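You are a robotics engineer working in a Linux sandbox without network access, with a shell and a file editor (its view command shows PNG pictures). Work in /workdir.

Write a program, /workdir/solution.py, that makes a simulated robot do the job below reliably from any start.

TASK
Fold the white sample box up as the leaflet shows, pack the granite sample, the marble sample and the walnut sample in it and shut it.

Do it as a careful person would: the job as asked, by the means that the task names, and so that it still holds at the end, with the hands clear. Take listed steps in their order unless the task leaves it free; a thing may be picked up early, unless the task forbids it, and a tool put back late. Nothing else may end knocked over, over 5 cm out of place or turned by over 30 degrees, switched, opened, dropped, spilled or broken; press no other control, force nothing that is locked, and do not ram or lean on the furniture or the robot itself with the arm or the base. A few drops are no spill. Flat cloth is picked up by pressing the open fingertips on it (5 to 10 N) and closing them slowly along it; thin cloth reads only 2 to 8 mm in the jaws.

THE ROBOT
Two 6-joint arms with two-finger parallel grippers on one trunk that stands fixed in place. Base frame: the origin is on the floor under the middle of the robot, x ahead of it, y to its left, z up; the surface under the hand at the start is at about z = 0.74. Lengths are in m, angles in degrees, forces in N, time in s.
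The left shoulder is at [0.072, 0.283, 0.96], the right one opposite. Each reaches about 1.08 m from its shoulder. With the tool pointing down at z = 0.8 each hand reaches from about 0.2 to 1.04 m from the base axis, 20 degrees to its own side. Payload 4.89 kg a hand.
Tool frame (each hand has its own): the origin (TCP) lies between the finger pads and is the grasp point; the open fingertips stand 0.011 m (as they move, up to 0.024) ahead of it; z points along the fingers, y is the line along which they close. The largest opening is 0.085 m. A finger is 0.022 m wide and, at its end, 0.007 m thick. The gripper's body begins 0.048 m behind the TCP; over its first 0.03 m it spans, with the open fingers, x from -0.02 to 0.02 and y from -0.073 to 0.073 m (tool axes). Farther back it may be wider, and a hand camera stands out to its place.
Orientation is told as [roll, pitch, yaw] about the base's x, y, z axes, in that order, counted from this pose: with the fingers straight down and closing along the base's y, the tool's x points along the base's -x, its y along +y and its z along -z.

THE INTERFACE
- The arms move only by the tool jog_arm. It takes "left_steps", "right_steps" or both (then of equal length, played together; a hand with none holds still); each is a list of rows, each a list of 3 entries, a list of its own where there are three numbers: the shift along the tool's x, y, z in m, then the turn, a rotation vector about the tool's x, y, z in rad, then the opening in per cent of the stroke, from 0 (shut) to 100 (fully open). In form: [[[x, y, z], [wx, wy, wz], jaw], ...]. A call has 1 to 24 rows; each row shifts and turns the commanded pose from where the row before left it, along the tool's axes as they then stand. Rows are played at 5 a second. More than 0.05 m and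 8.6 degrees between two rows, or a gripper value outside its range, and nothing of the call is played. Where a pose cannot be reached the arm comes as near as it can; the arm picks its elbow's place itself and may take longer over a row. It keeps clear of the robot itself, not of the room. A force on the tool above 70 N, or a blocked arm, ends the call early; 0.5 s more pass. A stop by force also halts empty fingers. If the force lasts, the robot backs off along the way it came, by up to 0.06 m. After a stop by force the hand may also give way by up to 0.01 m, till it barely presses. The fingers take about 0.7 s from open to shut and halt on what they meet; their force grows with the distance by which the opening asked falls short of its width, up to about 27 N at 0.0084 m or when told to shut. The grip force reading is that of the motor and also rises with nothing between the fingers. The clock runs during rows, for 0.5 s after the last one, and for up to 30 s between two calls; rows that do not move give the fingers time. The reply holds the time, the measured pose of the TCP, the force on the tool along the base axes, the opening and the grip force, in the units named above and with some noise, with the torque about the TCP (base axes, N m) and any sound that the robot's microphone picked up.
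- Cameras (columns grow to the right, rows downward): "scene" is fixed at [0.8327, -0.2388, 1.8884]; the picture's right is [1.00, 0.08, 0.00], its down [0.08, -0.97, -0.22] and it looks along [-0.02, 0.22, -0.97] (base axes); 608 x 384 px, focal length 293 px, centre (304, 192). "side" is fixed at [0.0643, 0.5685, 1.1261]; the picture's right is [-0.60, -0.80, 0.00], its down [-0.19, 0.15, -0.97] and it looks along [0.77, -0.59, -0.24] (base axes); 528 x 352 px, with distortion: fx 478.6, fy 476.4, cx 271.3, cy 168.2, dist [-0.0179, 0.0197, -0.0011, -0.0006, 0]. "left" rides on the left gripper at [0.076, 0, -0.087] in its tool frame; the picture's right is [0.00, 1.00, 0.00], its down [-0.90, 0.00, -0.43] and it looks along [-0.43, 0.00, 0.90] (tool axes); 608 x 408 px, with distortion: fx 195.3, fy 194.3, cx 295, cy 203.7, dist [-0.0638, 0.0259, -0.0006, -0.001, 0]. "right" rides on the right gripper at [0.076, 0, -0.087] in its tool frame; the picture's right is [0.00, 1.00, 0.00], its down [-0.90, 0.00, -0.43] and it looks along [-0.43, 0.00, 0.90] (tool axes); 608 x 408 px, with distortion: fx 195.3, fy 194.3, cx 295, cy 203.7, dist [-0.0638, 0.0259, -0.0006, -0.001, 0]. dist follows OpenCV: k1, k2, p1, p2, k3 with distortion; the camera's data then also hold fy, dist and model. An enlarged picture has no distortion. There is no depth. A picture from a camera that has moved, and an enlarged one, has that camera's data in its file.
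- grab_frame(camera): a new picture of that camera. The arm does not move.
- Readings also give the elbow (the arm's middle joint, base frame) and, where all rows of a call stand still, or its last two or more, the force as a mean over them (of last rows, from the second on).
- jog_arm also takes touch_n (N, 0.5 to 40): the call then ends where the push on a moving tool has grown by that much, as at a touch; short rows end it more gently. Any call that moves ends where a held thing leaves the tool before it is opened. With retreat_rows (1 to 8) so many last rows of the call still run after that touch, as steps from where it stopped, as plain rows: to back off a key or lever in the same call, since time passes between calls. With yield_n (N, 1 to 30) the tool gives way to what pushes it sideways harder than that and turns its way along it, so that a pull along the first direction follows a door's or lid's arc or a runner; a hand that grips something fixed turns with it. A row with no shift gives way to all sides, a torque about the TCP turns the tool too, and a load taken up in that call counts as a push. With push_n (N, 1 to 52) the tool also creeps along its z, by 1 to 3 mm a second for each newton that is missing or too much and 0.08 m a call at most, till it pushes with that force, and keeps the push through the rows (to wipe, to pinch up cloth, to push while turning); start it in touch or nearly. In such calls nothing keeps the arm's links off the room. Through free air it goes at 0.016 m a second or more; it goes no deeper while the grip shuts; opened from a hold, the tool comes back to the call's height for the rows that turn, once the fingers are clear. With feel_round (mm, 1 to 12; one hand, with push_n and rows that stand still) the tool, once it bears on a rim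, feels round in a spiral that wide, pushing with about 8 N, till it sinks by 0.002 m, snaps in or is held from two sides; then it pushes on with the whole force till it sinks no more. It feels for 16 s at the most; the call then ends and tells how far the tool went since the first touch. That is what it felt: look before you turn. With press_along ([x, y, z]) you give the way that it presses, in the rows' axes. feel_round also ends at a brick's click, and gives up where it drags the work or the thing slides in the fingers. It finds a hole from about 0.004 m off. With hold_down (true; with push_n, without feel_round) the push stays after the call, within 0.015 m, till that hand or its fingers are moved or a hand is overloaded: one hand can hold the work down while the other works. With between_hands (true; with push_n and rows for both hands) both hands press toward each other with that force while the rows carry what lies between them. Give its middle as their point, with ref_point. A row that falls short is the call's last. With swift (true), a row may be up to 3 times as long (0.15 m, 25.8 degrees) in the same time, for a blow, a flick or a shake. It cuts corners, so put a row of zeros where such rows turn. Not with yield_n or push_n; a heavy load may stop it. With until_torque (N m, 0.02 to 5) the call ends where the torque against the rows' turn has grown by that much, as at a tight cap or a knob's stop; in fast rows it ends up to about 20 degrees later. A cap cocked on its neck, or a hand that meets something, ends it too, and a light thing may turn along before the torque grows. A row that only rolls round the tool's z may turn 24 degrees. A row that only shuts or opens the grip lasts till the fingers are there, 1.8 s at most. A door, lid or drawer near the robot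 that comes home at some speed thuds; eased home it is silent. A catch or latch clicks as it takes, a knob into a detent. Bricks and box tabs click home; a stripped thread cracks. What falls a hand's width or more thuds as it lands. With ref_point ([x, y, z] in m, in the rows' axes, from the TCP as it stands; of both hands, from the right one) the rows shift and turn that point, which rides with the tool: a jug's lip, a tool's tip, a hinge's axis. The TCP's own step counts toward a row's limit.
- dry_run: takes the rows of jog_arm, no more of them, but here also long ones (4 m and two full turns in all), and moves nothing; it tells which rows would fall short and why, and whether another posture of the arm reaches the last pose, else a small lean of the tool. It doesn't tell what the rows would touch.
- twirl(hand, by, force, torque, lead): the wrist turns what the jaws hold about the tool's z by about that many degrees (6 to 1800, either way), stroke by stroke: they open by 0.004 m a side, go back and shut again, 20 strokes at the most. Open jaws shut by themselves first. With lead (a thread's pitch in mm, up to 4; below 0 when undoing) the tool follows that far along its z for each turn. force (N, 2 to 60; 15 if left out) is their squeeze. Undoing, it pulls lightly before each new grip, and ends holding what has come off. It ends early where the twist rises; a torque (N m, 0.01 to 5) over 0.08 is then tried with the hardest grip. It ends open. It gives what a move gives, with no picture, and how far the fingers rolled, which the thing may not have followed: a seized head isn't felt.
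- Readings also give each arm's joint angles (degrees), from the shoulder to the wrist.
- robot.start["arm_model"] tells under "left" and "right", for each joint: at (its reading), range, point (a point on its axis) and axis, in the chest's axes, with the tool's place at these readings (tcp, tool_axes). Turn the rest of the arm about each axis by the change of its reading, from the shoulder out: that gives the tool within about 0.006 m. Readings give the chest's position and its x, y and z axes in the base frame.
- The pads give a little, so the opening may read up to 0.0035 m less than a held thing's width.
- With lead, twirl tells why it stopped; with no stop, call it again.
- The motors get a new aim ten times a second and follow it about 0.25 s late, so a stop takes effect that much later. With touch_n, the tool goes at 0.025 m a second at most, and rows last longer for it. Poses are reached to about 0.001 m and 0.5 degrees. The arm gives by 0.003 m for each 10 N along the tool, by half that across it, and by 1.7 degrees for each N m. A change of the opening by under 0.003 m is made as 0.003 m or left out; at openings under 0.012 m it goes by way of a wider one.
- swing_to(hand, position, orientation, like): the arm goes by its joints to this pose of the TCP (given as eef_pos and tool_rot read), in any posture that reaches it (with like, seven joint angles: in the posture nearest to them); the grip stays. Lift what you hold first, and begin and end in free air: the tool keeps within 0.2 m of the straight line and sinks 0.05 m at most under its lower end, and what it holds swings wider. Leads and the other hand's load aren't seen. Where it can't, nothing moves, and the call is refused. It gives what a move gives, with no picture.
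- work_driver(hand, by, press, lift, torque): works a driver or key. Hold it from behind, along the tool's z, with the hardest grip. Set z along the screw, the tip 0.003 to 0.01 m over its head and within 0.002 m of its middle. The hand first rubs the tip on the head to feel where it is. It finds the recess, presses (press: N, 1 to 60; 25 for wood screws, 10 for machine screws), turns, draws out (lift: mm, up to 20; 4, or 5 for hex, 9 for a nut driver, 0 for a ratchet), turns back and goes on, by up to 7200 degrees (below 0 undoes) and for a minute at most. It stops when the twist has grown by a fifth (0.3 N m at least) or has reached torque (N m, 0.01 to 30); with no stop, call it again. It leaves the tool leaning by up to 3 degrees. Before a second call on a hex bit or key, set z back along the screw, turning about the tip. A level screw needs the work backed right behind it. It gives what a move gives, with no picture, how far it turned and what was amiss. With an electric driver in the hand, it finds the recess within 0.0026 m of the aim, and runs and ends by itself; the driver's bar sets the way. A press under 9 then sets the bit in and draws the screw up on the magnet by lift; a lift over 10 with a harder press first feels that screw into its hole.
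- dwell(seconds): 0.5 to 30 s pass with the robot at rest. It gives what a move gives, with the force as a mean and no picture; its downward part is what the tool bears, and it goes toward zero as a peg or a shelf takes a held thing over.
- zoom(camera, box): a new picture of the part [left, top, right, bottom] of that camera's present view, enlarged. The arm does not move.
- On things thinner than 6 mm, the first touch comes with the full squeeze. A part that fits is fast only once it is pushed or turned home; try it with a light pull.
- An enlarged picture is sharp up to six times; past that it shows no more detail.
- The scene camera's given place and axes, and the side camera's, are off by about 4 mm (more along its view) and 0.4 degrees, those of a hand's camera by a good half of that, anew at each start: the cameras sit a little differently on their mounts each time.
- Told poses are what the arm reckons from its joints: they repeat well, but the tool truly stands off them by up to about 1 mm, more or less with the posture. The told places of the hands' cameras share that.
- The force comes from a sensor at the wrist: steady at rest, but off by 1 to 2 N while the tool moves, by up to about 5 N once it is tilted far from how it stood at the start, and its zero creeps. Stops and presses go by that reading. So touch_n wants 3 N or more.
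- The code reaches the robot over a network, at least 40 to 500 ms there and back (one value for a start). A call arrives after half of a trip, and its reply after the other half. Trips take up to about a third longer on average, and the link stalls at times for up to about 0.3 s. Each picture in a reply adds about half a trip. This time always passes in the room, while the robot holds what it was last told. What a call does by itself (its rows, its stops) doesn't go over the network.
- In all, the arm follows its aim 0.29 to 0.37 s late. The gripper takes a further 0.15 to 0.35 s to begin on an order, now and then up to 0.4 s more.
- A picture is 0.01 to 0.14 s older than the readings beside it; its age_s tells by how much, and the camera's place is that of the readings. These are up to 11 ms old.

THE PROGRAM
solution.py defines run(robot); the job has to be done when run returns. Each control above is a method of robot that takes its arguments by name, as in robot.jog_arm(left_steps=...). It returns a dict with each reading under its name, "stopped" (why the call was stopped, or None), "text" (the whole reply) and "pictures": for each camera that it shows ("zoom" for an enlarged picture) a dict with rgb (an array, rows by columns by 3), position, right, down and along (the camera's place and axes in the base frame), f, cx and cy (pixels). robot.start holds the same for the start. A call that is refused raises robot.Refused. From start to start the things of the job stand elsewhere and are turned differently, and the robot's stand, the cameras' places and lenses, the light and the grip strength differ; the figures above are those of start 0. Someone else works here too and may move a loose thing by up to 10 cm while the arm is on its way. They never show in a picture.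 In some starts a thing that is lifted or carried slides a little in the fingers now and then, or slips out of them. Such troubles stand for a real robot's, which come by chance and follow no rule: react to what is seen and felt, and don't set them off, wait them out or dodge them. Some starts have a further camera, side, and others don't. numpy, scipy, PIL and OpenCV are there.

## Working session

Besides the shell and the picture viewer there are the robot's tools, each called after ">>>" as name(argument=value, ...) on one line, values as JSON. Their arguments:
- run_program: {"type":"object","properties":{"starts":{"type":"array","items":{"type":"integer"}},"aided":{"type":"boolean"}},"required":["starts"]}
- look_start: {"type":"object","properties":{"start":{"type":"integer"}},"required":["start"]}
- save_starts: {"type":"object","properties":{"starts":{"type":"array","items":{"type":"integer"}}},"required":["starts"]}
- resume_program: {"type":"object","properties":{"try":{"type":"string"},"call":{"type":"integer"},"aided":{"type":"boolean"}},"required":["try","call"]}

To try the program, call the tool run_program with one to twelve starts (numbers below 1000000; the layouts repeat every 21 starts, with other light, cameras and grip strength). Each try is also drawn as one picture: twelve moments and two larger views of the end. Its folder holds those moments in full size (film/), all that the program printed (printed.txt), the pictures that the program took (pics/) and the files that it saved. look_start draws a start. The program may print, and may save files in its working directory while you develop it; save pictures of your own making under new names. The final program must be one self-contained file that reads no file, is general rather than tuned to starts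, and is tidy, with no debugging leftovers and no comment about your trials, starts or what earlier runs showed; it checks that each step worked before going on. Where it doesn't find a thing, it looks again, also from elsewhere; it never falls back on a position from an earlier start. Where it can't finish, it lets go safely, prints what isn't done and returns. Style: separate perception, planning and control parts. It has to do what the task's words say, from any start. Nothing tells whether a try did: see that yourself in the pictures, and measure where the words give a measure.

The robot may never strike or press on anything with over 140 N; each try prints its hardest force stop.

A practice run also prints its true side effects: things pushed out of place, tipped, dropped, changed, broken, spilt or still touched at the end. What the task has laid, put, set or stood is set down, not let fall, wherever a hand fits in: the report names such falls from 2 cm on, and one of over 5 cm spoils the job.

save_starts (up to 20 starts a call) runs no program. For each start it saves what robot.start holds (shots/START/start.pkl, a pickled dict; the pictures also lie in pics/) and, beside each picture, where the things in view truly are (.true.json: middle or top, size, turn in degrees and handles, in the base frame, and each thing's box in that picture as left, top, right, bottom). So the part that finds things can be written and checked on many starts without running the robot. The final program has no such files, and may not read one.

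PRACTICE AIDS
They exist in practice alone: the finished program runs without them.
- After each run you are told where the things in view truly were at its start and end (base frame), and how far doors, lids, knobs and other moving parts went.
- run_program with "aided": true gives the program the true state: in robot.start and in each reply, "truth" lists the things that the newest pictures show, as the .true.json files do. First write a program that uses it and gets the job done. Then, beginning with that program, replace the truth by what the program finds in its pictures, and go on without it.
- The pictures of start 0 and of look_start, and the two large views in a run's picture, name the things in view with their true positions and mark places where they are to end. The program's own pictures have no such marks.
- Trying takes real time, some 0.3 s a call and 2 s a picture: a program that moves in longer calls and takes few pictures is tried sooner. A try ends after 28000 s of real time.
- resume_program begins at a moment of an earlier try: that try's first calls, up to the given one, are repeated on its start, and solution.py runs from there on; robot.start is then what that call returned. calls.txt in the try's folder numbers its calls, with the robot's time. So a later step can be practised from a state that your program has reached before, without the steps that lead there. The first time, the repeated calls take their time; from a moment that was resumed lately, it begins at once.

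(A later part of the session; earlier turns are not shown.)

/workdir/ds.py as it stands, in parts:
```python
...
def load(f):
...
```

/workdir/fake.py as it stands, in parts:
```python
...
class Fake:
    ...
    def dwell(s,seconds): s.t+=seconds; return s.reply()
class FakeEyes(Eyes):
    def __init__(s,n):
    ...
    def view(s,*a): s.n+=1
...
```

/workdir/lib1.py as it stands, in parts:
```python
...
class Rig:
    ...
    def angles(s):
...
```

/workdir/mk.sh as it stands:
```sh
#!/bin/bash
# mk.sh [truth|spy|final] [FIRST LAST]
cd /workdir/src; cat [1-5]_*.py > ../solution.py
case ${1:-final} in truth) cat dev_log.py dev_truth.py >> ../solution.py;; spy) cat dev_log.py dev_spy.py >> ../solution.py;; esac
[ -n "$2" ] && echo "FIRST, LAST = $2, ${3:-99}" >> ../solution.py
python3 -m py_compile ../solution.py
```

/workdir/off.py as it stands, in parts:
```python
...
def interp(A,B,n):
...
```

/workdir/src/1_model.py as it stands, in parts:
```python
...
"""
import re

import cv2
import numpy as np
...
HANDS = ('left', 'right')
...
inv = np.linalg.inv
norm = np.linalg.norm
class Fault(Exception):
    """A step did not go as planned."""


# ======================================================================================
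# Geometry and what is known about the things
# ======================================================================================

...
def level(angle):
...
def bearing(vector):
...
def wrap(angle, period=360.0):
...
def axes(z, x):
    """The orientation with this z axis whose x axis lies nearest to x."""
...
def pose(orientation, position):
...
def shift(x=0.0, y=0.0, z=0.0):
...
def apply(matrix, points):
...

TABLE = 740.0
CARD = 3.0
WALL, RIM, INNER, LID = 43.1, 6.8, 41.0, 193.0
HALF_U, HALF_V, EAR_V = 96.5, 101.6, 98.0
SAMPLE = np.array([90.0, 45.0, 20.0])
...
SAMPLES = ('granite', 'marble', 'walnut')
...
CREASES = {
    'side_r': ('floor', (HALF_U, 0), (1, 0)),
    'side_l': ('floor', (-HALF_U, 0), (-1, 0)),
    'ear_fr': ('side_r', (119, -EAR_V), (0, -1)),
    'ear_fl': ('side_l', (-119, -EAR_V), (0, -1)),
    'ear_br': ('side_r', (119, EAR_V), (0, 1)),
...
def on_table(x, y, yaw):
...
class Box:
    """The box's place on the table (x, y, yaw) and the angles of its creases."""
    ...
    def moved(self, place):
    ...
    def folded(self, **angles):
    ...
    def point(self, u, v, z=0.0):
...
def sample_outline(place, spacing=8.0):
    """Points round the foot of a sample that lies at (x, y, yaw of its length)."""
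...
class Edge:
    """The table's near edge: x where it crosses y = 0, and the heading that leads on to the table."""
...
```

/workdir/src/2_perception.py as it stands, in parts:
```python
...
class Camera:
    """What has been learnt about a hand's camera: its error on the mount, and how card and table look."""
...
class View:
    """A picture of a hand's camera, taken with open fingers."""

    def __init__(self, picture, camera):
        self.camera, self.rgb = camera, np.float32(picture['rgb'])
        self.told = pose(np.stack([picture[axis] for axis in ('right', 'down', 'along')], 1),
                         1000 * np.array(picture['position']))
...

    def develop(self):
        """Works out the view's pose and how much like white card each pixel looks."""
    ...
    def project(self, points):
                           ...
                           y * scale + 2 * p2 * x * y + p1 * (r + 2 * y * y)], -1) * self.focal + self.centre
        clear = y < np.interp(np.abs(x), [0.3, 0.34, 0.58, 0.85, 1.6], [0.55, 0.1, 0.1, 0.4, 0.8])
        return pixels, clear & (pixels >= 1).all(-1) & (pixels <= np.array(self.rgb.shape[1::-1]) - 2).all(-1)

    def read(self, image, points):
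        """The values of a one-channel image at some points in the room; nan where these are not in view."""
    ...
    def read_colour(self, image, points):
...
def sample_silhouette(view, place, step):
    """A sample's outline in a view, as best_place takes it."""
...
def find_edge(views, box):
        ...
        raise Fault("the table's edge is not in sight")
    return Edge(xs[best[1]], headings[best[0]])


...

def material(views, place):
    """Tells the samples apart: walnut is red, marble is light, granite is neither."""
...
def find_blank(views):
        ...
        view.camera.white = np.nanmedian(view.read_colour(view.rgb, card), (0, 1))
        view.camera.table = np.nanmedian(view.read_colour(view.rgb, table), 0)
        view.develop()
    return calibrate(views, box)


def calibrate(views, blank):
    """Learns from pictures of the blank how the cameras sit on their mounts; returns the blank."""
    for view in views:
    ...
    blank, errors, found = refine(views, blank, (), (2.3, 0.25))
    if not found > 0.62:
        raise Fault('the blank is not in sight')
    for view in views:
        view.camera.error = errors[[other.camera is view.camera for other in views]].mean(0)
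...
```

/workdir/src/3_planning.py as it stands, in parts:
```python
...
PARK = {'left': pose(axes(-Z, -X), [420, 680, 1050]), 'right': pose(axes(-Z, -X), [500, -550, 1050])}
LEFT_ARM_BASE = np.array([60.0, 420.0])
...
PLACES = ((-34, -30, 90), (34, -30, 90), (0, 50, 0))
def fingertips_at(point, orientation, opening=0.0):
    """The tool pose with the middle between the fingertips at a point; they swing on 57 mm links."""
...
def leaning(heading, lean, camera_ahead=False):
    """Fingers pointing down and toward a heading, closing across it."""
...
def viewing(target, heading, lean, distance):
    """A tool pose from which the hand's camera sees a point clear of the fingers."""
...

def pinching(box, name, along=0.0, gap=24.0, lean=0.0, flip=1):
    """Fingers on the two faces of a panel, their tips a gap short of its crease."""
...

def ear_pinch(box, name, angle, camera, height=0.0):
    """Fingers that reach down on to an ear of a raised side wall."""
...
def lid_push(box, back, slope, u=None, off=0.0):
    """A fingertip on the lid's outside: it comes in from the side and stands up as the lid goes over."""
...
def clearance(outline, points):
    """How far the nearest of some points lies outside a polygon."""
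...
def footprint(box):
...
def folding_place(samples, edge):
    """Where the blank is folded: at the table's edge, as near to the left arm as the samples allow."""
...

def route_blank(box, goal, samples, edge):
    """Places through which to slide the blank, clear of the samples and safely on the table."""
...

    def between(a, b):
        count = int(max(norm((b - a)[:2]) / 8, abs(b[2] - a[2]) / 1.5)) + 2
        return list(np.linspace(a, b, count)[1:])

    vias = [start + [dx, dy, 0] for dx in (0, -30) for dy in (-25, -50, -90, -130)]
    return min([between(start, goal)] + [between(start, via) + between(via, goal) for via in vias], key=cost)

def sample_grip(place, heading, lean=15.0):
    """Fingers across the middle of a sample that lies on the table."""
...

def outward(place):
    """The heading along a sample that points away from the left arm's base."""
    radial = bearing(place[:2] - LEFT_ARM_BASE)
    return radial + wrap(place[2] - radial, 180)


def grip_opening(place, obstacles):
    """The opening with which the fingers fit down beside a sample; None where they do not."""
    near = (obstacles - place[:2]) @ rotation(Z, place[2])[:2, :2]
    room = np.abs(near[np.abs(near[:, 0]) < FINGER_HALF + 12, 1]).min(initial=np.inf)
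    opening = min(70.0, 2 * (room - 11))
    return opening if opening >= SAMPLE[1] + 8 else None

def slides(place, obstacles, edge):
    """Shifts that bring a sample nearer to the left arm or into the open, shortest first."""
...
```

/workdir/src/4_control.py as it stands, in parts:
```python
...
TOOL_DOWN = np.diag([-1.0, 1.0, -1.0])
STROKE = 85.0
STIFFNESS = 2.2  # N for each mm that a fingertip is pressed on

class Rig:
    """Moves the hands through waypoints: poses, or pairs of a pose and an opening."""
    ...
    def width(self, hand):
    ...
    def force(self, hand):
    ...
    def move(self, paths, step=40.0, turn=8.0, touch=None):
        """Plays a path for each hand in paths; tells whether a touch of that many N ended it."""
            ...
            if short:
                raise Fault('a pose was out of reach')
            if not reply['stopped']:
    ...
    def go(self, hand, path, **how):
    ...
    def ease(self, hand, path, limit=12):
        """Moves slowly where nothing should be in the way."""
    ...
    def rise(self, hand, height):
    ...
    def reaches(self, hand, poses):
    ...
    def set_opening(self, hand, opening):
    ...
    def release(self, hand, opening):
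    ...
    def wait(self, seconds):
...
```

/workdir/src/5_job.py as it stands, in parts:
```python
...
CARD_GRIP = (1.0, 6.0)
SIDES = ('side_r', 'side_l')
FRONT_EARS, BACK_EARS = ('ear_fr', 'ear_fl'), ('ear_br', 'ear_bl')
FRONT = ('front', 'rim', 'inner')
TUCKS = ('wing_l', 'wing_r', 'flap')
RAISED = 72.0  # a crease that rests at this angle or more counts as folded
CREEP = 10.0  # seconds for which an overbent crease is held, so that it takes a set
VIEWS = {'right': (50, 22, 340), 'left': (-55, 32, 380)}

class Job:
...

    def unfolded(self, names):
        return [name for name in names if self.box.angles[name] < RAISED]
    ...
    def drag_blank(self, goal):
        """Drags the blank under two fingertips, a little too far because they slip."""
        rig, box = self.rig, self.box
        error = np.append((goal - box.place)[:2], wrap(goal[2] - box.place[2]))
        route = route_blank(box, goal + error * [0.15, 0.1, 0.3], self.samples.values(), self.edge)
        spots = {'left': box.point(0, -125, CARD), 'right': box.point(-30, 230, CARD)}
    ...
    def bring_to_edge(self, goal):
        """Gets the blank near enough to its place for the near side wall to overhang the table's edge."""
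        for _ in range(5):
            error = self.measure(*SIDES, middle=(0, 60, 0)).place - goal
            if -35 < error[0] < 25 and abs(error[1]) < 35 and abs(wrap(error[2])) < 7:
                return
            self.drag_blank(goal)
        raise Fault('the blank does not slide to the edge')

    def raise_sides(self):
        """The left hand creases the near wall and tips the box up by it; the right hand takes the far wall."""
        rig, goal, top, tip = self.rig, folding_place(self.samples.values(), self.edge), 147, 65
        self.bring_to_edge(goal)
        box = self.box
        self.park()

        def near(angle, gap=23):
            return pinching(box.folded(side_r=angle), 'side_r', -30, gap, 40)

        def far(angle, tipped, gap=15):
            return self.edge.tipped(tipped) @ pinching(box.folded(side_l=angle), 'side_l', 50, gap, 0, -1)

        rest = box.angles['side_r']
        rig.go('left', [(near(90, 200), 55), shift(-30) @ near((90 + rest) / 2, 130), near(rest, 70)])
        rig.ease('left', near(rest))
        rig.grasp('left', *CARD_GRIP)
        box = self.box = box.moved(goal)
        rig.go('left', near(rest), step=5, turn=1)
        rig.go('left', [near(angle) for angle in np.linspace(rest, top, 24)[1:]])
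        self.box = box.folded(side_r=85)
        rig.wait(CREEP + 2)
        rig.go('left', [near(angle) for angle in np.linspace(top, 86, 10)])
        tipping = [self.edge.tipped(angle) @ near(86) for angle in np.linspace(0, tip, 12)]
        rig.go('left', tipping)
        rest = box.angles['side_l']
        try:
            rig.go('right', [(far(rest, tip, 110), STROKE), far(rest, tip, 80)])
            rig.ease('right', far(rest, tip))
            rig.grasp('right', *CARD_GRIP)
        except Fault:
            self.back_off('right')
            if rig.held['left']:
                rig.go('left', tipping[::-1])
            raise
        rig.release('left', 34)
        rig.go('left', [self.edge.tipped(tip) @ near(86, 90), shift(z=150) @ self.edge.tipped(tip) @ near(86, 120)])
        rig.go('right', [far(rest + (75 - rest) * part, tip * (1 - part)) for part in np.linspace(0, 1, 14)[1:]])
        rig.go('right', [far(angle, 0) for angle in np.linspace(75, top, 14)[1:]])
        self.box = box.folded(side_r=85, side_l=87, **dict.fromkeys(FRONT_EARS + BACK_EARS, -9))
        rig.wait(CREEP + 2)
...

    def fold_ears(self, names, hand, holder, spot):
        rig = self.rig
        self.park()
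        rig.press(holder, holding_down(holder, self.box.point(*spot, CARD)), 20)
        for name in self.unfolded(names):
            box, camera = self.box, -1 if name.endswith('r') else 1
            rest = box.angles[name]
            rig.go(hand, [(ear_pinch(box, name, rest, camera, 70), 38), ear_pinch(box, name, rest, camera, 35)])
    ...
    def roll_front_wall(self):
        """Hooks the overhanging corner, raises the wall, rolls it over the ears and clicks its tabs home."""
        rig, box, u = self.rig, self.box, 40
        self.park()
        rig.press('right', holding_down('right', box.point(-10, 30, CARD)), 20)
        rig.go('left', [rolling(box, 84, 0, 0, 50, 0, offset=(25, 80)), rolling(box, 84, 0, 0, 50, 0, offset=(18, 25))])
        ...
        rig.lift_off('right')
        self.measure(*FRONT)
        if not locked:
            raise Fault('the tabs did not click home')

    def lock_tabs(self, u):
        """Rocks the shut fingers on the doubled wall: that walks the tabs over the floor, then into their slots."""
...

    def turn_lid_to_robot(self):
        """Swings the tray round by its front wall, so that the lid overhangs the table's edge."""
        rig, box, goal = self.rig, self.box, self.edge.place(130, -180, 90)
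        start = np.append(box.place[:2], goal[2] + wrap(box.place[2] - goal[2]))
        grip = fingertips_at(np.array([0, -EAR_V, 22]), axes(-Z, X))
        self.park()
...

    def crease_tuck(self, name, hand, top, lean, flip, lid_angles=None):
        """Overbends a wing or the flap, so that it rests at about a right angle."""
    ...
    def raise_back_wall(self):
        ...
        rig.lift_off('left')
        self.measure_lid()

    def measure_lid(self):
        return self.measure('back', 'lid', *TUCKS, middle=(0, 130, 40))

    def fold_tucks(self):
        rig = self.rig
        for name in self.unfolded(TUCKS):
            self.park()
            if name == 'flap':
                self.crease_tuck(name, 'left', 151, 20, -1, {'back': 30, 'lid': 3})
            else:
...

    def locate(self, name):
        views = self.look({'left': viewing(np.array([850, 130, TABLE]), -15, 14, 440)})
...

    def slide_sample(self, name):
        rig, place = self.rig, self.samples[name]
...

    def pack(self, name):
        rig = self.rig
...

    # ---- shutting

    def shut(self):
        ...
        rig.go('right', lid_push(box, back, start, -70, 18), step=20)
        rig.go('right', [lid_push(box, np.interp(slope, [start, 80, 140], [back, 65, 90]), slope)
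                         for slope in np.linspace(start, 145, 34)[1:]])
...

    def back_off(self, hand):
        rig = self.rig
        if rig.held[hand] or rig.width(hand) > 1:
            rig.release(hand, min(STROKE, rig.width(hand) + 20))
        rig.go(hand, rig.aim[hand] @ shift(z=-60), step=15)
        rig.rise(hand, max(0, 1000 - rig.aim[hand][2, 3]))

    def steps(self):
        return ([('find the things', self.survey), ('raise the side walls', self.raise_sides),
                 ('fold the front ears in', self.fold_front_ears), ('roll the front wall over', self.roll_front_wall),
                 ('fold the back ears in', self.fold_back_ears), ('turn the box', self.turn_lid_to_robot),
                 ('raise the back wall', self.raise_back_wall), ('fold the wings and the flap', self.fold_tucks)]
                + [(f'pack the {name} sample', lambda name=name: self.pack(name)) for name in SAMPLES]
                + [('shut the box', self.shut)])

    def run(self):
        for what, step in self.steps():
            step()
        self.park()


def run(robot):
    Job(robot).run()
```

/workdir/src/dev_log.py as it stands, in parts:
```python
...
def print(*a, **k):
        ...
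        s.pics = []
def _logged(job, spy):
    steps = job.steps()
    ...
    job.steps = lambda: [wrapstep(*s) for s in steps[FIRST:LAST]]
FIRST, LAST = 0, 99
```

```bash
cd /workdir && df -h . | tail -1 && python3 - <<'E'
s=open('src/2_perception.py').read()
s=s.replace('''    """A picture of a hand's camera, taken with open fingers."""

    def __init__(self, picture, camera):
        self.camera, self.rgb = camera, np.float32(picture['rgb'])
''','''    """A picture of a hand's camera."""

    def __init__(self, picture, camera, opening=STROKE):
        self.camera, self.rgb = camera, np.float32(picture['rgb'])
        gap, tips = np.interp(opening, [0, STROKE], [-0.05, 0.3]), np.interp(opening, [0, STROKE], [-0.02, 0.1])
        self.fingers = [gap, gap + 0.04, 0.58, 0.85, 1.6], [0.55, tips, tips, 0.4, 0.8]
''')
s=s.replace("np.interp(np.abs(x), [0.3, 0.34, 0.58, 0.85, 1.6], [0.55, 0.1, 0.1, 0.4, 0.8])","np.interp(np.abs(x), *self.fingers)")
s=s.replace("    return Edge(xs[best[1]], headings[best[0]])","    return Edge(xs[best[1]] - 2, headings[best[0]])  # blur spreads the floor's strong hue on to the table")
s=s.replace('''def material(views''','''def sample_shift(view, place):
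    """How far along its length a sample between the fingers lies from a place."""
    def contrast(along):
        _, image, points, across = sample_silhouette(view, place + along * level(place[2]), 2)
        return np.nansum(view.read(image, points - across) - view.read(image, points + across))

    return max(np.arange(-60, 61, 2), key=contrast)


def material(views''')
open('src/2_perception.py','w').write(s)

m=open('src/1_model.py').read()
m=m.replace("TABLE = 740.0\n","TABLE = 740.0\nSTROKE = 85.0\n")
open('src/1_model.py','w').write(m)
c=open('src/4_control.py').read()
c=c.replace("STROKE = 85.0\n","")
open('src/4_control.py','w').write(c)

j=open('src/5_job.py').read()
a=j.index("VIEWS = {"); b=j.index("    def unfolded")
j=j[:a]+'''LID_PARTS = ('back', 'lid', *TUCKS)
ATTEMPTS = 4


class Job:
    def __init__(self, robot):
        self.robot, self.rig = robot, Rig(robot)
        self.cameras = {hand: Camera() for hand in HANDS}
        self.box = self.edge = None
        self.samples, self.packed = {}, []

    # ---- looking

    def picture(self, hand):
        return View(self.robot.grab_frame(camera=hand)['pictures'][hand], self.cameras[hand], self.rig.width(hand))

    def look(self, poses):
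        self.rig.move({hand: [(there, STROKE)] + [there] * 2 for hand, there in poses.items()})
        return [self.picture(hand) for hand in poses]

    def park(self, *hands):
        self.rig.move({hand: PARK[hand] for hand in hands or HANDS})

    def survey(self):
        """Finds the blank, the table's edge and the samples, and calibrates the hands' cameras."""
        self.rig.move({hand: shift(z=max(0, 1050 - self.rig.aim[hand][2, 3])) @ self.rig.aim[hand] for hand in HANDS})
        for poses in table_views():
            views = self.look(poses)
            blank = find_blank(views)
            if blank:
                views += self.look(next(box_views(blank.point(0, 60))))
                self.box = calibrate(views, blank)
                if self.box:
                    break
        else:
            raise Fault('the blank is not in sight')
        self.edge = find_edge(views, self.box)
        self.samples = find_samples(views[:2], self.box, self.edge)
        if len(self.samples) < len(SAMPLES):
            self.park('right')
            self.locate_samples()

    def measure(self, *free):
        """Updates the box's place and the named creases from a picture of each hand."""
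        middle = (0, 130, 40) if 'back' in free else (0, 60, 0) if self.unfolded(SIDES) else (0, 0, 0)
        for poses in box_views(self.box.point(*middle)):
            box = fit_box(self.look(poses), self.box, free)
            if box:
                self.box = box
                return box
        raise Fault('the box is not in sight')

    def locate_samples(self):
        """Looks the table over, from one place after another till all samples that are not packed show."""
        self.samples = {}
        for there in sample_views():
            self.samples.update(find_samples(self.look({'left': there}), self.box, self.edge))
            self.samples = {name: place for name, place in self.samples.items() if name not in self.packed}
            if len(self.samples) + len(self.packed) == len(SAMPLES):
                return

'''+j[b:]
j=j.replace("self.measure(*SIDES, middle=(0, 60, 0)).place - goal","self.box.place - goal").replace('''            self.drag_blank(goal)
''','''            self.drag_blank(goal)
            self.measure(*SIDES)
''')

a=j.index("    def raise_sides"); b=j.index("    def fold_ears")
j=j[:a]+'''    def raise_sides(self):
        """The left hand creases the near wall and tips the box up by it; the right hand takes the far wall."""
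        if not self.unfolded(SIDES):
            return
        rig, goal = self.rig, folding_place(self.samples.values(), self.edge)
        self.bring_to_edge(goal)
        self.park()
        rest = self.box.angles['side_r']
        rig.go('left', [(near_pinch(self.box, 90, 200), 55), shift(-30) @ near_pinch(self.box, (90 + rest) / 2, 130),
                        near_pinch(self.box, rest, 70)])
        rig.ease('left', near_pinch(self.box, rest))
        rig.grasp('left', *CARD_GRIP)
        self.box = self.box.moved(goal)
        rig.go('left', near_pinch(self.box, rest), step=5, turn=1)
        rig.go('left', [near_pinch(self.box, angle) for angle in np.linspace(rest, OVERBENT, 24)[1:]])
        self.box = self.box.folded(side_r=85)
        rig.wait(CREEP + 2)
        rig.go('left', [near_pinch(self.box, angle) for angle in np.linspace(OVERBENT, 86, 10)])
        if self.unfolded(['side_l']):
            self.raise_far_side()
        else:
            self.back_off('left')
        self.measure(*SIDES, *FRONT_EARS, *BACK_EARS)
        if self.unfolded(SIDES):
            raise Fault('a side wall does not stand')

    def raise_far_side(self, tip=65):
        rig, box, tipped = self.rig, self.box, self.edge.tipped
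        rest = box.angles['side_l']
        tipping = [tipped(angle) @ near_pinch(box, 86) for angle in np.linspace(0, tip, 12)]
        rig.go('left', tipping)
        try:
            rig.go('right', [(tipped(tip) @ far_pinch(box, rest, 110), STROKE), tipped(tip) @ far_pinch(box, rest, 80)])
            rig.ease('right', tipped(tip) @ far_pinch(box, rest))
            rig.grasp('right', *CARD_GRIP)
        except Fault:
            self.back_off('right')
            if rig.held['left']:
                rig.go('left', tipping[::-1])
            raise
        rig.release('left', 34)
        rig.go('left', [tipped(tip) @ near_pinch(box, 86, 90), shift(z=150) @ tipped(tip) @ near_pinch(box, 86, 120)])
        rig.go('right', [tipped(tip * (1 - part)) @ far_pinch(box, rest + (75 - rest) * part)
                         for part in np.linspace(0, 1, 14)[1:]])
        rig.go('right', [far_pinch(box, angle) for angle in np.linspace(75, OVERBENT, 14)[1:]])
        self.box = box.folded(side_l=87, **dict.fromkeys(FRONT_EARS + BACK_EARS, -9))
        rig.wait(CREEP + 2)
        rig.go('right', [far_pinch(box, angle) for angle in np.linspace(OVERBENT, 88, 10)])
        rig.release('right', 30)
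        rig.rise('right', 150)

    def slide_tray(self, goal, tolerance):
        """Takes the tray by a wall and slides it to a place, unless it is within (x, y, yaw) of that."""
        rig = self.rig
        for _ in range(3):
            box = self.box
            start = np.append(box.place[:2], goal[2] + wrap(box.place[2] - goal[2]))
            if (np.abs(start - goal) < tolerance).all():
                return
            grip, thickness = (SIDE_GRIP, CARD_GRIP) if self.unfolded(FRONT) else (FRONT_GRIP, (5, 15))
            self.park()
            rig.go('right', [(shift(z=70) @ box.pose @ grip, 28), shift(z=35) @ box.pose @ grip])
            rig.ease('right', box.pose @ grip)
            rig.grasp('right', *thickness)
            rig.go('right', [on_table(*place) @ grip for place in between(start, goal, 8, 4.3)])
            self.box = box.moved(goal)
            rig.release('right', 25)
            rig.rise('right', 100)
            self.measure(*LID_PARTS[:2] if abs(wrap(goal[2] - 90)) < 45 else ())
        raise Fault('the tray does not stay where it is slid')

'''+j[b:]
j=j.replace("CREEP = 10.0","OVERBENT = 147.0\nCREEP = 10.0")
j=j.replace('''    def fold_ears(self, names, hand, holder, spot):
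        rig = self.rig
        self.park()
''','''    def fold_ears(self, names, hand, holder, spot):
        rig = self.rig
        if not self.unfolded(names):
            return
        self.slide_tray(folding_place(self.samples.values(), self.edge), (25, 40, 8))
        self.park()
''')
j=j.replace('''        rig, box, u = self.rig, self.box, 40
        self.park()
''','''        self.slide_tray(folding_place(self.samples.values(), self.edge), (6, 40, 2.5))
        rig, box, u = self.rig, self.box, 40
        self.park()
''')
j=j.replace('''        self.measure(*FRONT)
        if not locked:
            raise Fault('the tabs did not click home')
''','''        if not locked:
            raise Fault('the tabs did not click home')
        self.measure()
''')
a=j.index("    def turn_lid_to_robot"); b=j.index("    def crease_tuck")
j=j[:a]+'''    def turn_lid_to_robot(self):
        """Swings the tray round, so that the lid overhangs the table's edge."""
        self.slide_tray(self.edge.place(130, -180, 90), (15, 25, 5))

'''+j[b:]
j=j.replace('''        rig, box = self.rig, self.box
        rest = box.angles['back']
''','''        self.turn_lid_to_robot()
        rig, box = self.rig, self.box
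        rest = box.angles['back']
''')
j=j.replace('''        self.measure_lid()

    def measure_lid(self):
        return self.measure('back', 'lid', *TUCKS, middle=(0, 130, 40))
''','''        if self.measure(*LID_PARTS).angles['back'] < 18:
            raise Fault('the back wall lies flat again')
''')
j=j.replace("self.measure_lid()","self.measure(*LID_PARTS)")
j=j.replace('''        for name in self.unfolded(TUCKS):
            self.park()
''','''        for name in self.unfolded(TUCKS):
            self.turn_lid_to_robot()
            self.park()
''')
a=j.index("    def locate(self"); b=j.index("    def slide_sample")
j=j[:a]+j[b:]
a=j.index("    def pack(self"); b=j.index("    # ---- shutting")
j=j[:a]+'''    def free_sample(self, name):
        """Finds a sample and slides it till the left hand can take it."""
        for _ in range(4):
            self.locate_samples()
            if name not in self.samples:
                raise Fault(f'the {name} sample is not in sight')
            place = self.samples[name]
            grip = sample_grip(place)
            if (grip_opening(place, self.obstacles(name))
                    and self.rig.reaches('left', [grip @ shift(z=-100), shift(z=70) @ grip, grip])):
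                return
            self.slide_sample(name)
        raise Fault(f'the {name} sample cannot be reached')

    def take_sample(self, name):
        """Grips a sample after a close look; returns the grip and where the sample lies in it."""
        rig, place = self.rig, self.samples[name]
        views = self.look({'left': sample_grip(place) @ shift(z=-100)})
        seen = find_samples(views, self.box, self.edge).get(name)
        if seen is None or norm((seen - place)[:2]) > 15:
            raise Fault(f'the {name} sample has moved')
        place = self.samples[name] = seen
        grip, opening = sample_grip(place), grip_opening(place, self.obstacles(name))
        if not opening:
            raise Fault(f'there is no room for the fingers beside the {name} sample')
        rig.go('left', [(grip @ shift(z=-60), opening), grip @ shift(z=-30)], step=20)
        rig.ease('left', grip)
        rig.grasp('left', 40, 48)
        if abs(sample_shift(self.picture('left'), place)) > 8:
            raise Fault(f'the {name} sample does not lie in the middle of the fingers')
        return grip

    def pack(self, name):
        rig = self.rig
        self.park('right')
        self.free_sample(name)
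        u, v, turn = PLACES[len(self.packed)]
        put = shift(z=CARD) @ sample_grip(np.append(self.box.point(u, v)[:2], self.box.place[2] + turn))
        grip = self.take_sample(name)
        rig.go('left', [shift(z=60) @ grip, shift(z=57) @ put], step=25)
        if not rig.go('left', shift(z=-6) @ put, step=5, touch=5) or rig.aim['left'][2, 3] > put[2, 3] + 12:
            rig.go('left', [shift(z=57) @ put, shift(z=60) @ grip, shift(z=20) @ grip], step=25)
            raise Fault(f'the {name} sample does not come to rest on the floor of the box')
        rig.release('left', 56)
        self.packed.append(name)
        rig.rise('left', 90)

'''+j[b:]
j=j.replace("[lid_push(box, np.interp(slope, [start, 80, 140], [back, 65, 90]), slope)","[lid_push(box, max(back, np.interp(slope, [35, 80, 140], [33, 65, 90])), slope)")
j=j.replace("        rig, box = self.rig, self.measure(*LID_PARTS)\n","        self.measure(*LID_PARTS)\n        self.turn_lid_to_robot()\n        rig, box = self.rig, self.box\n")
a=j.index("    def back_off")
j=j[:a]+'''    def back_off(self, hand):
        """Sets down what the hand carries, lets go and withdraws."""
        rig = self.rig
        if rig.held[hand] and rig.width(hand) > 30:
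            rig.go(hand, shift(z=TABLE + 10 - rig.aim[hand][2, 3]) @ rig.aim[hand], step=5, touch=5)
        if rig.held[hand] or rig.width(hand) > 1:
            rig.release(hand, min(STROKE, rig.width(hand) + 20))
        if rig.aim[hand][2, 3] < 1000:
            rig.go(hand, rig.aim[hand] @ shift(z=-60), step=15)
            rig.rise(hand, max(0, 1000 - rig.aim[hand][2, 3]))

    def clear_hands(self):
        for hand in sorted(HANDS, key=lambda hand: -self.rig.aim[hand][2, 3]):
            for _ in range(3):
                try:
                    self.back_off(hand)
                    break
                except self.troubles as trouble:
                    print(f'While withdrawing the {hand} hand: {trouble}.')

    def steps(self):
        """What is to be done, how, and the creases that have to be measured before another attempt."""
        return ([('find the things', self.survey, None),
                 ('raise the side walls', self.raise_sides, SIDES + FRONT_EARS + BACK_EARS),
                 ('fold the front ears in', self.fold_front_ears, SIDES + FRONT_EARS),
                 ('roll the front wall over', self.roll_front_wall, FRONT),
                 ('fold the back ears in', self.fold_back_ears, BACK_EARS),
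                 ('raise the back wall', self.raise_back_wall, LID_PARTS),
                 ('fold the wings and the flap', self.fold_tucks, LID_PARTS)]
                + [(f'pack the {name} sample', lambda name=name: self.pack(name), LID_PARTS) for name in SAMPLES]
                + [('shut the box', self.shut, LID_PARTS)])

    def attempt(self, what, step, creases):
        for number in range(ATTEMPTS):
            try:
                if number and creases:
                    self.park()
                    self.measure(*creases)
                step()
                return True
            except self.troubles as trouble:
                print(f'Trying to {what}: {trouble}.')
                self.clear_hands()
        return False

    def run(self):
        steps = self.steps()
        while steps and self.attempt(*steps[0]):
            steps.pop(0)
        if steps:
            print('Not done: ' + '; '.join(what for what, *_ in steps) + '.')
        else:
            print('The samples are packed and the box is shut.')
        self.attempt('park the hands', self.park, None)


def run(robot):
    Job(robot).run()
'''
j=j.replace("        self.robot, self.rig = robot, Rig(robot)\n","        self.robot, self.rig, self.troubles = robot, Rig(robot), (Fault, robot.Refused)\n")
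open('src/5_job.py','w').write(j)

p=open('src/3_planning.py').read()
p=p.replace('''def pinching(box''','''def table_views():
    """Pairs of tool poses that overlook the table, the best first."""
    for x, distance in ((780, 440), (720, 500), (860, 470)):
        yield {'right': viewing(np.array([x, -300, TABLE]), 0, 8, distance),
               'left': viewing(np.array([x + 70, 130, TABLE]), 0, 14, distance)}


def box_views(target):
    """Pairs of tool poses that look at a point from two sides, the best first."""
    for right, left, farther in ((50, -55, 0), (90, -90, 0), (35, -35, 110)):
        yield {'right': viewing(target, right, 22, 340 + farther), 'left': viewing(target, left, 32, 380 + farther)}


def sample_views():
    """Poses of the left tool that overlook the table beside the box, the best first."""
    for x, y, heading in ((850, 130, -15), (740, 200, 0), (880, -20, -50), (900, 280, 5)):
        yield viewing(np.array([x, y, TABLE]), heading, 14, 440)


def pinching(box''')
p=p.replace('''def ear_pinch(''','''def near_pinch(box, angle, gap=23.0):
    return pinching(box.folded(side_r=angle), 'side_r', -30, gap, 40)


def far_pinch(box, angle, gap=15.0):
    return pinching(box.folded(side_l=angle), 'side_l', 50, gap, 0, -1)


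# Fingers that reach down over a wall of the tray, in the box frame.
FRONT_GRIP = fingertips_at(np.array([0, -EAR_V, 22]), axes(-Z, X))
SIDE_GRIP = fingertips_at(np.array([HALF_U, 25, 20]), axes(-Z, Y))


def ear_pinch(''')
p=p.replace('''    def between(a, b):
        count = int(max(norm((b - a)[:2]) / 8, abs(b[2] - a[2]) / 1.5)) + 2
        return list(np.linspace(a, b, count)[1:])

''','')
p=p.replace('''def route_blank(''','''def between(start, goal, step=8.0, turn=1.5):
    """Places on the straight way from one place to another."""
    count = int(max(norm((goal - start)[:2]) / step, abs(goal[2] - start[2]) / turn)) + 2
    return list(np.linspace(start, goal, count)[1:])


def route_blank(''')
a=p.index("def sample_grip"); b=p.index("def grip_opening")
p=p[:a]+'''def outward(place):
    """The heading along a sample that points away from the left arm's base."""
    radial = bearing(place[:2] - LEFT_ARM_BASE)
    return radial + wrap(place[2] - radial, 180)


def sample_grip(place):
    """The left hand's fingers across the middle of a sample that lies on the table."""
    return fingertips_at(np.array([place[0], place[1], TABLE + 6]), leaning(outward(place), 15), SAMPLE[1])


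'''+p[b:]
open('src/3_planning.py','w').write(p)

s=open('src/2_perception.py').read()
s=s.replace('''        view.camera.table = np.nanmedian(view.read_colour(view.rgb, table), 0)
        view.develop()
    return calibrate(views, box)''','''        view.camera.table = np.nanmedian(view.read_colour(view.rgb, table), 0)
        if not (view.camera.white > view.camera.table).all():
            view.camera.white = view.camera.table = None
            return None
    return calibrate(views, box)''')
s=s.replace('''    if not found > 0.62:
        raise Fault('the blank is not in sight')
''','''    if found < 0.75:
        return None
''').replace("sit on their mounts; returns the blank.","sit on their mounts; returns the blank, or None.")
open('src/2_perception.py','w').write(s)
E
sed -i 's/"""Grips a sample after a close look; returns the grip and where the sample lies in it."""/"""Grips a sample after a close look; returns the pose of the grip."""/' src/5_job.py
cat > src/dev_spy.py <<'E'
def run(robot):
    spy = Spy(robot); job = Job(spy); G = globals(); O = {k: G[k] for k in ('fit_box', 'find_samples', 'calibrate', 'find_edge', 'sample_shift', 'refine')}; Q = [0]
    aided = bool(robot.start.get('truth')); last = {}
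    def tb():
        b = spy.box() if aided else None
        return b
    def refine(*a):
        r = O['refine'](*a); Q[0] = r[2]; return r
    def calibrate(views, blank):
        b = O['calibrate'](views, blank); T = tb()
        print('  blank', b and b.place, f'q{Q[0]:.2f}', 'err', b and T and wrap(b.place - T.place))
        if spy.pics: spy.dump('survey' if len(views) == 2 else 'box', box=T and (T.place, T.angles), samples=spy.samples(), guess=(blank.place, blank.angles), free=())
        return b
    def find_edge(*a):
        e = O['find_edge'](*a); print('  edge', round(e.x, 1), round(e.heading, 1)); return e
    def fit_box(views, guess, free):
        b = O['fit_box'](views, guess, free); T = spy.box(guess) if aided else None
        bad = b and T and {n: f'{b.angles[n]:.0f}/{T.angles[n]:.0f}' for n in CREASES if abs(b.angles[n] - T.angles[n]) > (4 if n in free else 8)}
        print(f'  box {spy.n} t={spy.t}', b and b.place, f'q{Q[0]:.2f}', 'err', b and T and wrap(b.place - T.place), (T or b) and spy.changed(T or b), bad or '', 'TILT %s' % spy.T['white sample box']['tilt'] if aided and spy.T['white sample box']['tilt'] > 1 else '', 'JUMP %s' % wrap(b.place - guess.place) if b and norm((b.place - guess.place)[:2]) > 15 else '')
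        spy.dump('box', guess=(guess.place, guess.angles), free=free, box=T and (T.place, T.angles), samples=spy.samples(), fit=b and (b.place, b.angles)); return b
    def find_samples(views, box, edge):
        S = O['find_samples'](views, box, edge); T = spy.samples()
        print(f'  samples {spy.n}', ' '.join(f"{k[:3]}{p.round()}" + (f" e{wrap(p - T[k], 180).round()}" if k in T else '') for k, p in S.items()), [f'MOVED {k} {wrap(T[k] - last[k], 360).round()}' for k in T if k in last and k not in job.packed and norm((T[k] - last[k])[:2]) > 5] or '')
        last.update(T)
        if spy.pics: spy.dump('samples', box=(box.place, box.angles), samples=T)
        return S
    def sample_shift(view, place):
        s = O['sample_shift'](view, place); print('  shift', s, 'width', job.rig.width('left')); spy.dump('grip', place=place, samples=spy.samples(), width=job.rig.width('left')); return s
    G.update(refine=refine, calibrate=calibrate, find_edge=find_edge, fit_box=fit_box, find_samples=find_samples, sample_shift=sample_shift)
    steps = job.steps()
    def wrapstep(what, step, creases):
        def f():
            print(f'== {what} call {spy.n} t={spy.t}')
            try: return step()
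            except job.troubles as e:
                print('FAULT', spy.n, spy.t, [l.strip().split(', ')[-1][3:] + l.split('line')[1].split(',')[0] for l in traceback.format_exc().split('\n') if ', in ' in l][1:], {h: (job.rig.pose(h)[:3, 3].round(), job.rig.force(h), job.rig.width(h)) for h in HANDS}); raise
        return what, f, creases
    job.steps = lambda: [wrapstep(*s) for s in steps[FIRST:LAST]]
    if FIRST:
        job.edge = Edge(600., 0.); spy.grab_frame(camera='scene'); job.box = spy.box()
        job.samples = {n: p for n, p in spy.samples().items() if np.abs(apply(inv(job.box.pose), [p[0], p[1], 750])[:2]).max() > 100}
        job.packed = [n for n in SAMPLES if n not in job.samples]
        for h, (e, w, t) in CAMERAS.items(): c = job.cameras[h]; c.error, c.white, c.table = np.array(e), np.array(w), np.array(t)
    job.run()
    print('CAMERAS =', {h: tuple(np.round(np.float64(x), 3).tolist() for x in (c.error, c.white, c.table)) for h, c in job.cameras.items() if c.white is not None})
    if aided:
        spy.grab_frame(camera='scene'); b = spy.box()
        print('END t', spy.t, b.place, {k: round(v) for k, v in b.angles.items()}, {n: np.append(apply(inv(b.pose), 1000 * np.array(spy.T[n + ' sample']['centre'])), wrap(p[2] - b.place[2], 180)).round() for n, p in spy.samples().items()})
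E
python3 - <<'E'
s=open('/workdir/src/dev_log.py').read()
a=s.index("def _logged"); s=s[:a]+"FIRST, LAST = 0, 99\n"
open('/workdir/src/dev_log.py','w').write(s)
f=open('/workdir/fake.py').read()
a=f.index("class FakeEyes")
f=f[:a]+'''class World:
    def __init__(s,n):
        s.T={}
        for f in glob.glob(f'/workdir/shots/{n}/pics/*.true.json'): s.T.update({t['name']:t for t in json.load(open(f))['things']})
        s.S={n:np.array([*(1000*np.array(s.T[n+' sample']['centre'][:2])),s.T[n+' sample']['yaw']+90]) for n in SAMPLES}; s.n=0
def find_edge(*a): return Edge(600.,0.)
def find_blank(v): b=W.T['white sample box']; return Box([1000*b['centre'][0],1000*b['centre'][1],b['yaw']%360])
def calibrate(v,b): return b
def find_samples(*a): return {n:p for n,p in W.S.items() if n not in j.packed}
def sample_shift(*a): return 0
def fit_box(v,g,f): return g.moved(g.place+eval(os.environ.get('ERR','0'))) if g.angles['side_r']<1 and g.place[0]<700 else g
def picture(s,h): W.n+=1
Job.picture=picture
def grasp(s,h,a,b): s.set_opening(h,0)
Rig.grasp=grasp
_slide=Job.slide_sample
def slide(s,name):
    w=next(slides(s.samples[name],s.obstacles(name),s.edge),None); print('  slide',name,s.samples[name],w); _slide(s,name); W.S[name]=W.S[name]+w
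Job.slide_sample=slide
_route=route_blank
def route_blank(box,goal,S,edge):
    r=_route(box,goal,S,edge); ob=np.vstack([sample_outline(p) for p in S]); print('  route',len(r),'clear',round(clearance(footprint(box),ob)),round(min(clearance(footprint(box.moved(p)),ob) for p in r))); return r
if __name__=='__main__':
    for n in map(int,sys.argv[2:]):
        r=Fake(n); W=World(n); j=Job(r); print('start',n)
        st=j.steps()
        if sys.argv[1]=='ends':
            def jump():
                j.bring_to_edge(folding_place(j.samples.values(),j.edge)); j.box=Box([730,-180,90],dict.fromkeys(CREASES,88)).folded(back=30,lid=3)
            st=[st[0],('x',jump,None)]+st[7:10]; j.steps=lambda:st
        if sys.argv[1]=='views':
            def views():
                for p in table_views(): j.look(p)
                j.park('right')
                for p in sample_views(): j.look({'left':p})
                for t in ([850,-60,740],[850,-340,740],[665,-310,740],[665,-250,740],[600,-180,780]):
                    for k,p in enumerate(box_views(np.array(t))): r.bad=set(); print(t,k); j.look(p)
                j.box=Box([700,-200,165],dict(side_r=85,side_l=85)); j.edge=Edge(600,0); j.slide_tray(np.array([665,-250,180.]),(5,5,5))
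            j.steps=lambda:[('v',views,None)]
        j.run()
        print('  t',round(r.t),'calls',r.calls,'pics',W.n)
'''
open('/workdir/fake.py','w').write(f)
E
python3 fake.py all 3 && python3 fake.py views 3 | tr '\n' ' '
```

```text
/dev/vda        252G  2.0G   80G   3% /
start 3
  route 21 clear 48 50
The samples are packed and the box is shut.
  t 766 calls 209 pics 37
start 3 [850, -60, 740] 0 [850, -60, 740] 1 [850, -60, 740] 2 [850, -340, 740] 0 [850, -340, 740] 1   BAD ('left', "['look:999', 'attempt:1409']") 79 [ 27.  77.   2.  95.  66. -44.] [ 822. -226. 1006.] [850, -340, 740] 2   BAD ('left', "['look:999', 'attempt:1409']") 228 [ 26.  75.   2.  90.  64. -52.] [ 828. -219. 1018.] [665, -310, 740] 0 [665, -310, 740] 1 [665, -310, 740] 2 [665, -250, 740] 0 [665, -250, 740] 1 [665, -250, 740] 2 [600, -180, 780] 0 [600, -180, 780] 1 [600, -180, 780] 2 The samples are packed and the box is shut.   t 120 calls 32 pics 42 
```

```bash
cd /workdir && python3 - <<'E'
m=open('src/1_model.py').read()
m=m.replace('''    """A step did not go as planned."""
''','''    """A step did not go as planned."""


class OutOfReach(Fault):
    """An arm fell short of a pose."""
''').replace("import re\n","import re\nfrom contextlib import suppress\n")
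open('src/1_model.py','w').write(m)
c=open('src/4_control.py').read()
c=c.replace("raise Fault('a pose was out of reach')","raise OutOfReach('a pose was out of reach')")
open('src/4_control.py','w').write(c)
j=open('src/5_job.py').read()
j=j.replace('''        self.rig.move({hand: [(there, STROKE)] + [there] * 2 for hand, there in poses.items()})
''','''        with suppress(OutOfReach):
            self.rig.move({hand: [(there, STROKE)] + [there] * 2 for hand, there in poses.items()})
''')
open('src/5_job.py','w').write(j)
E
./mk.sh spy
```

```text
(no output)
```

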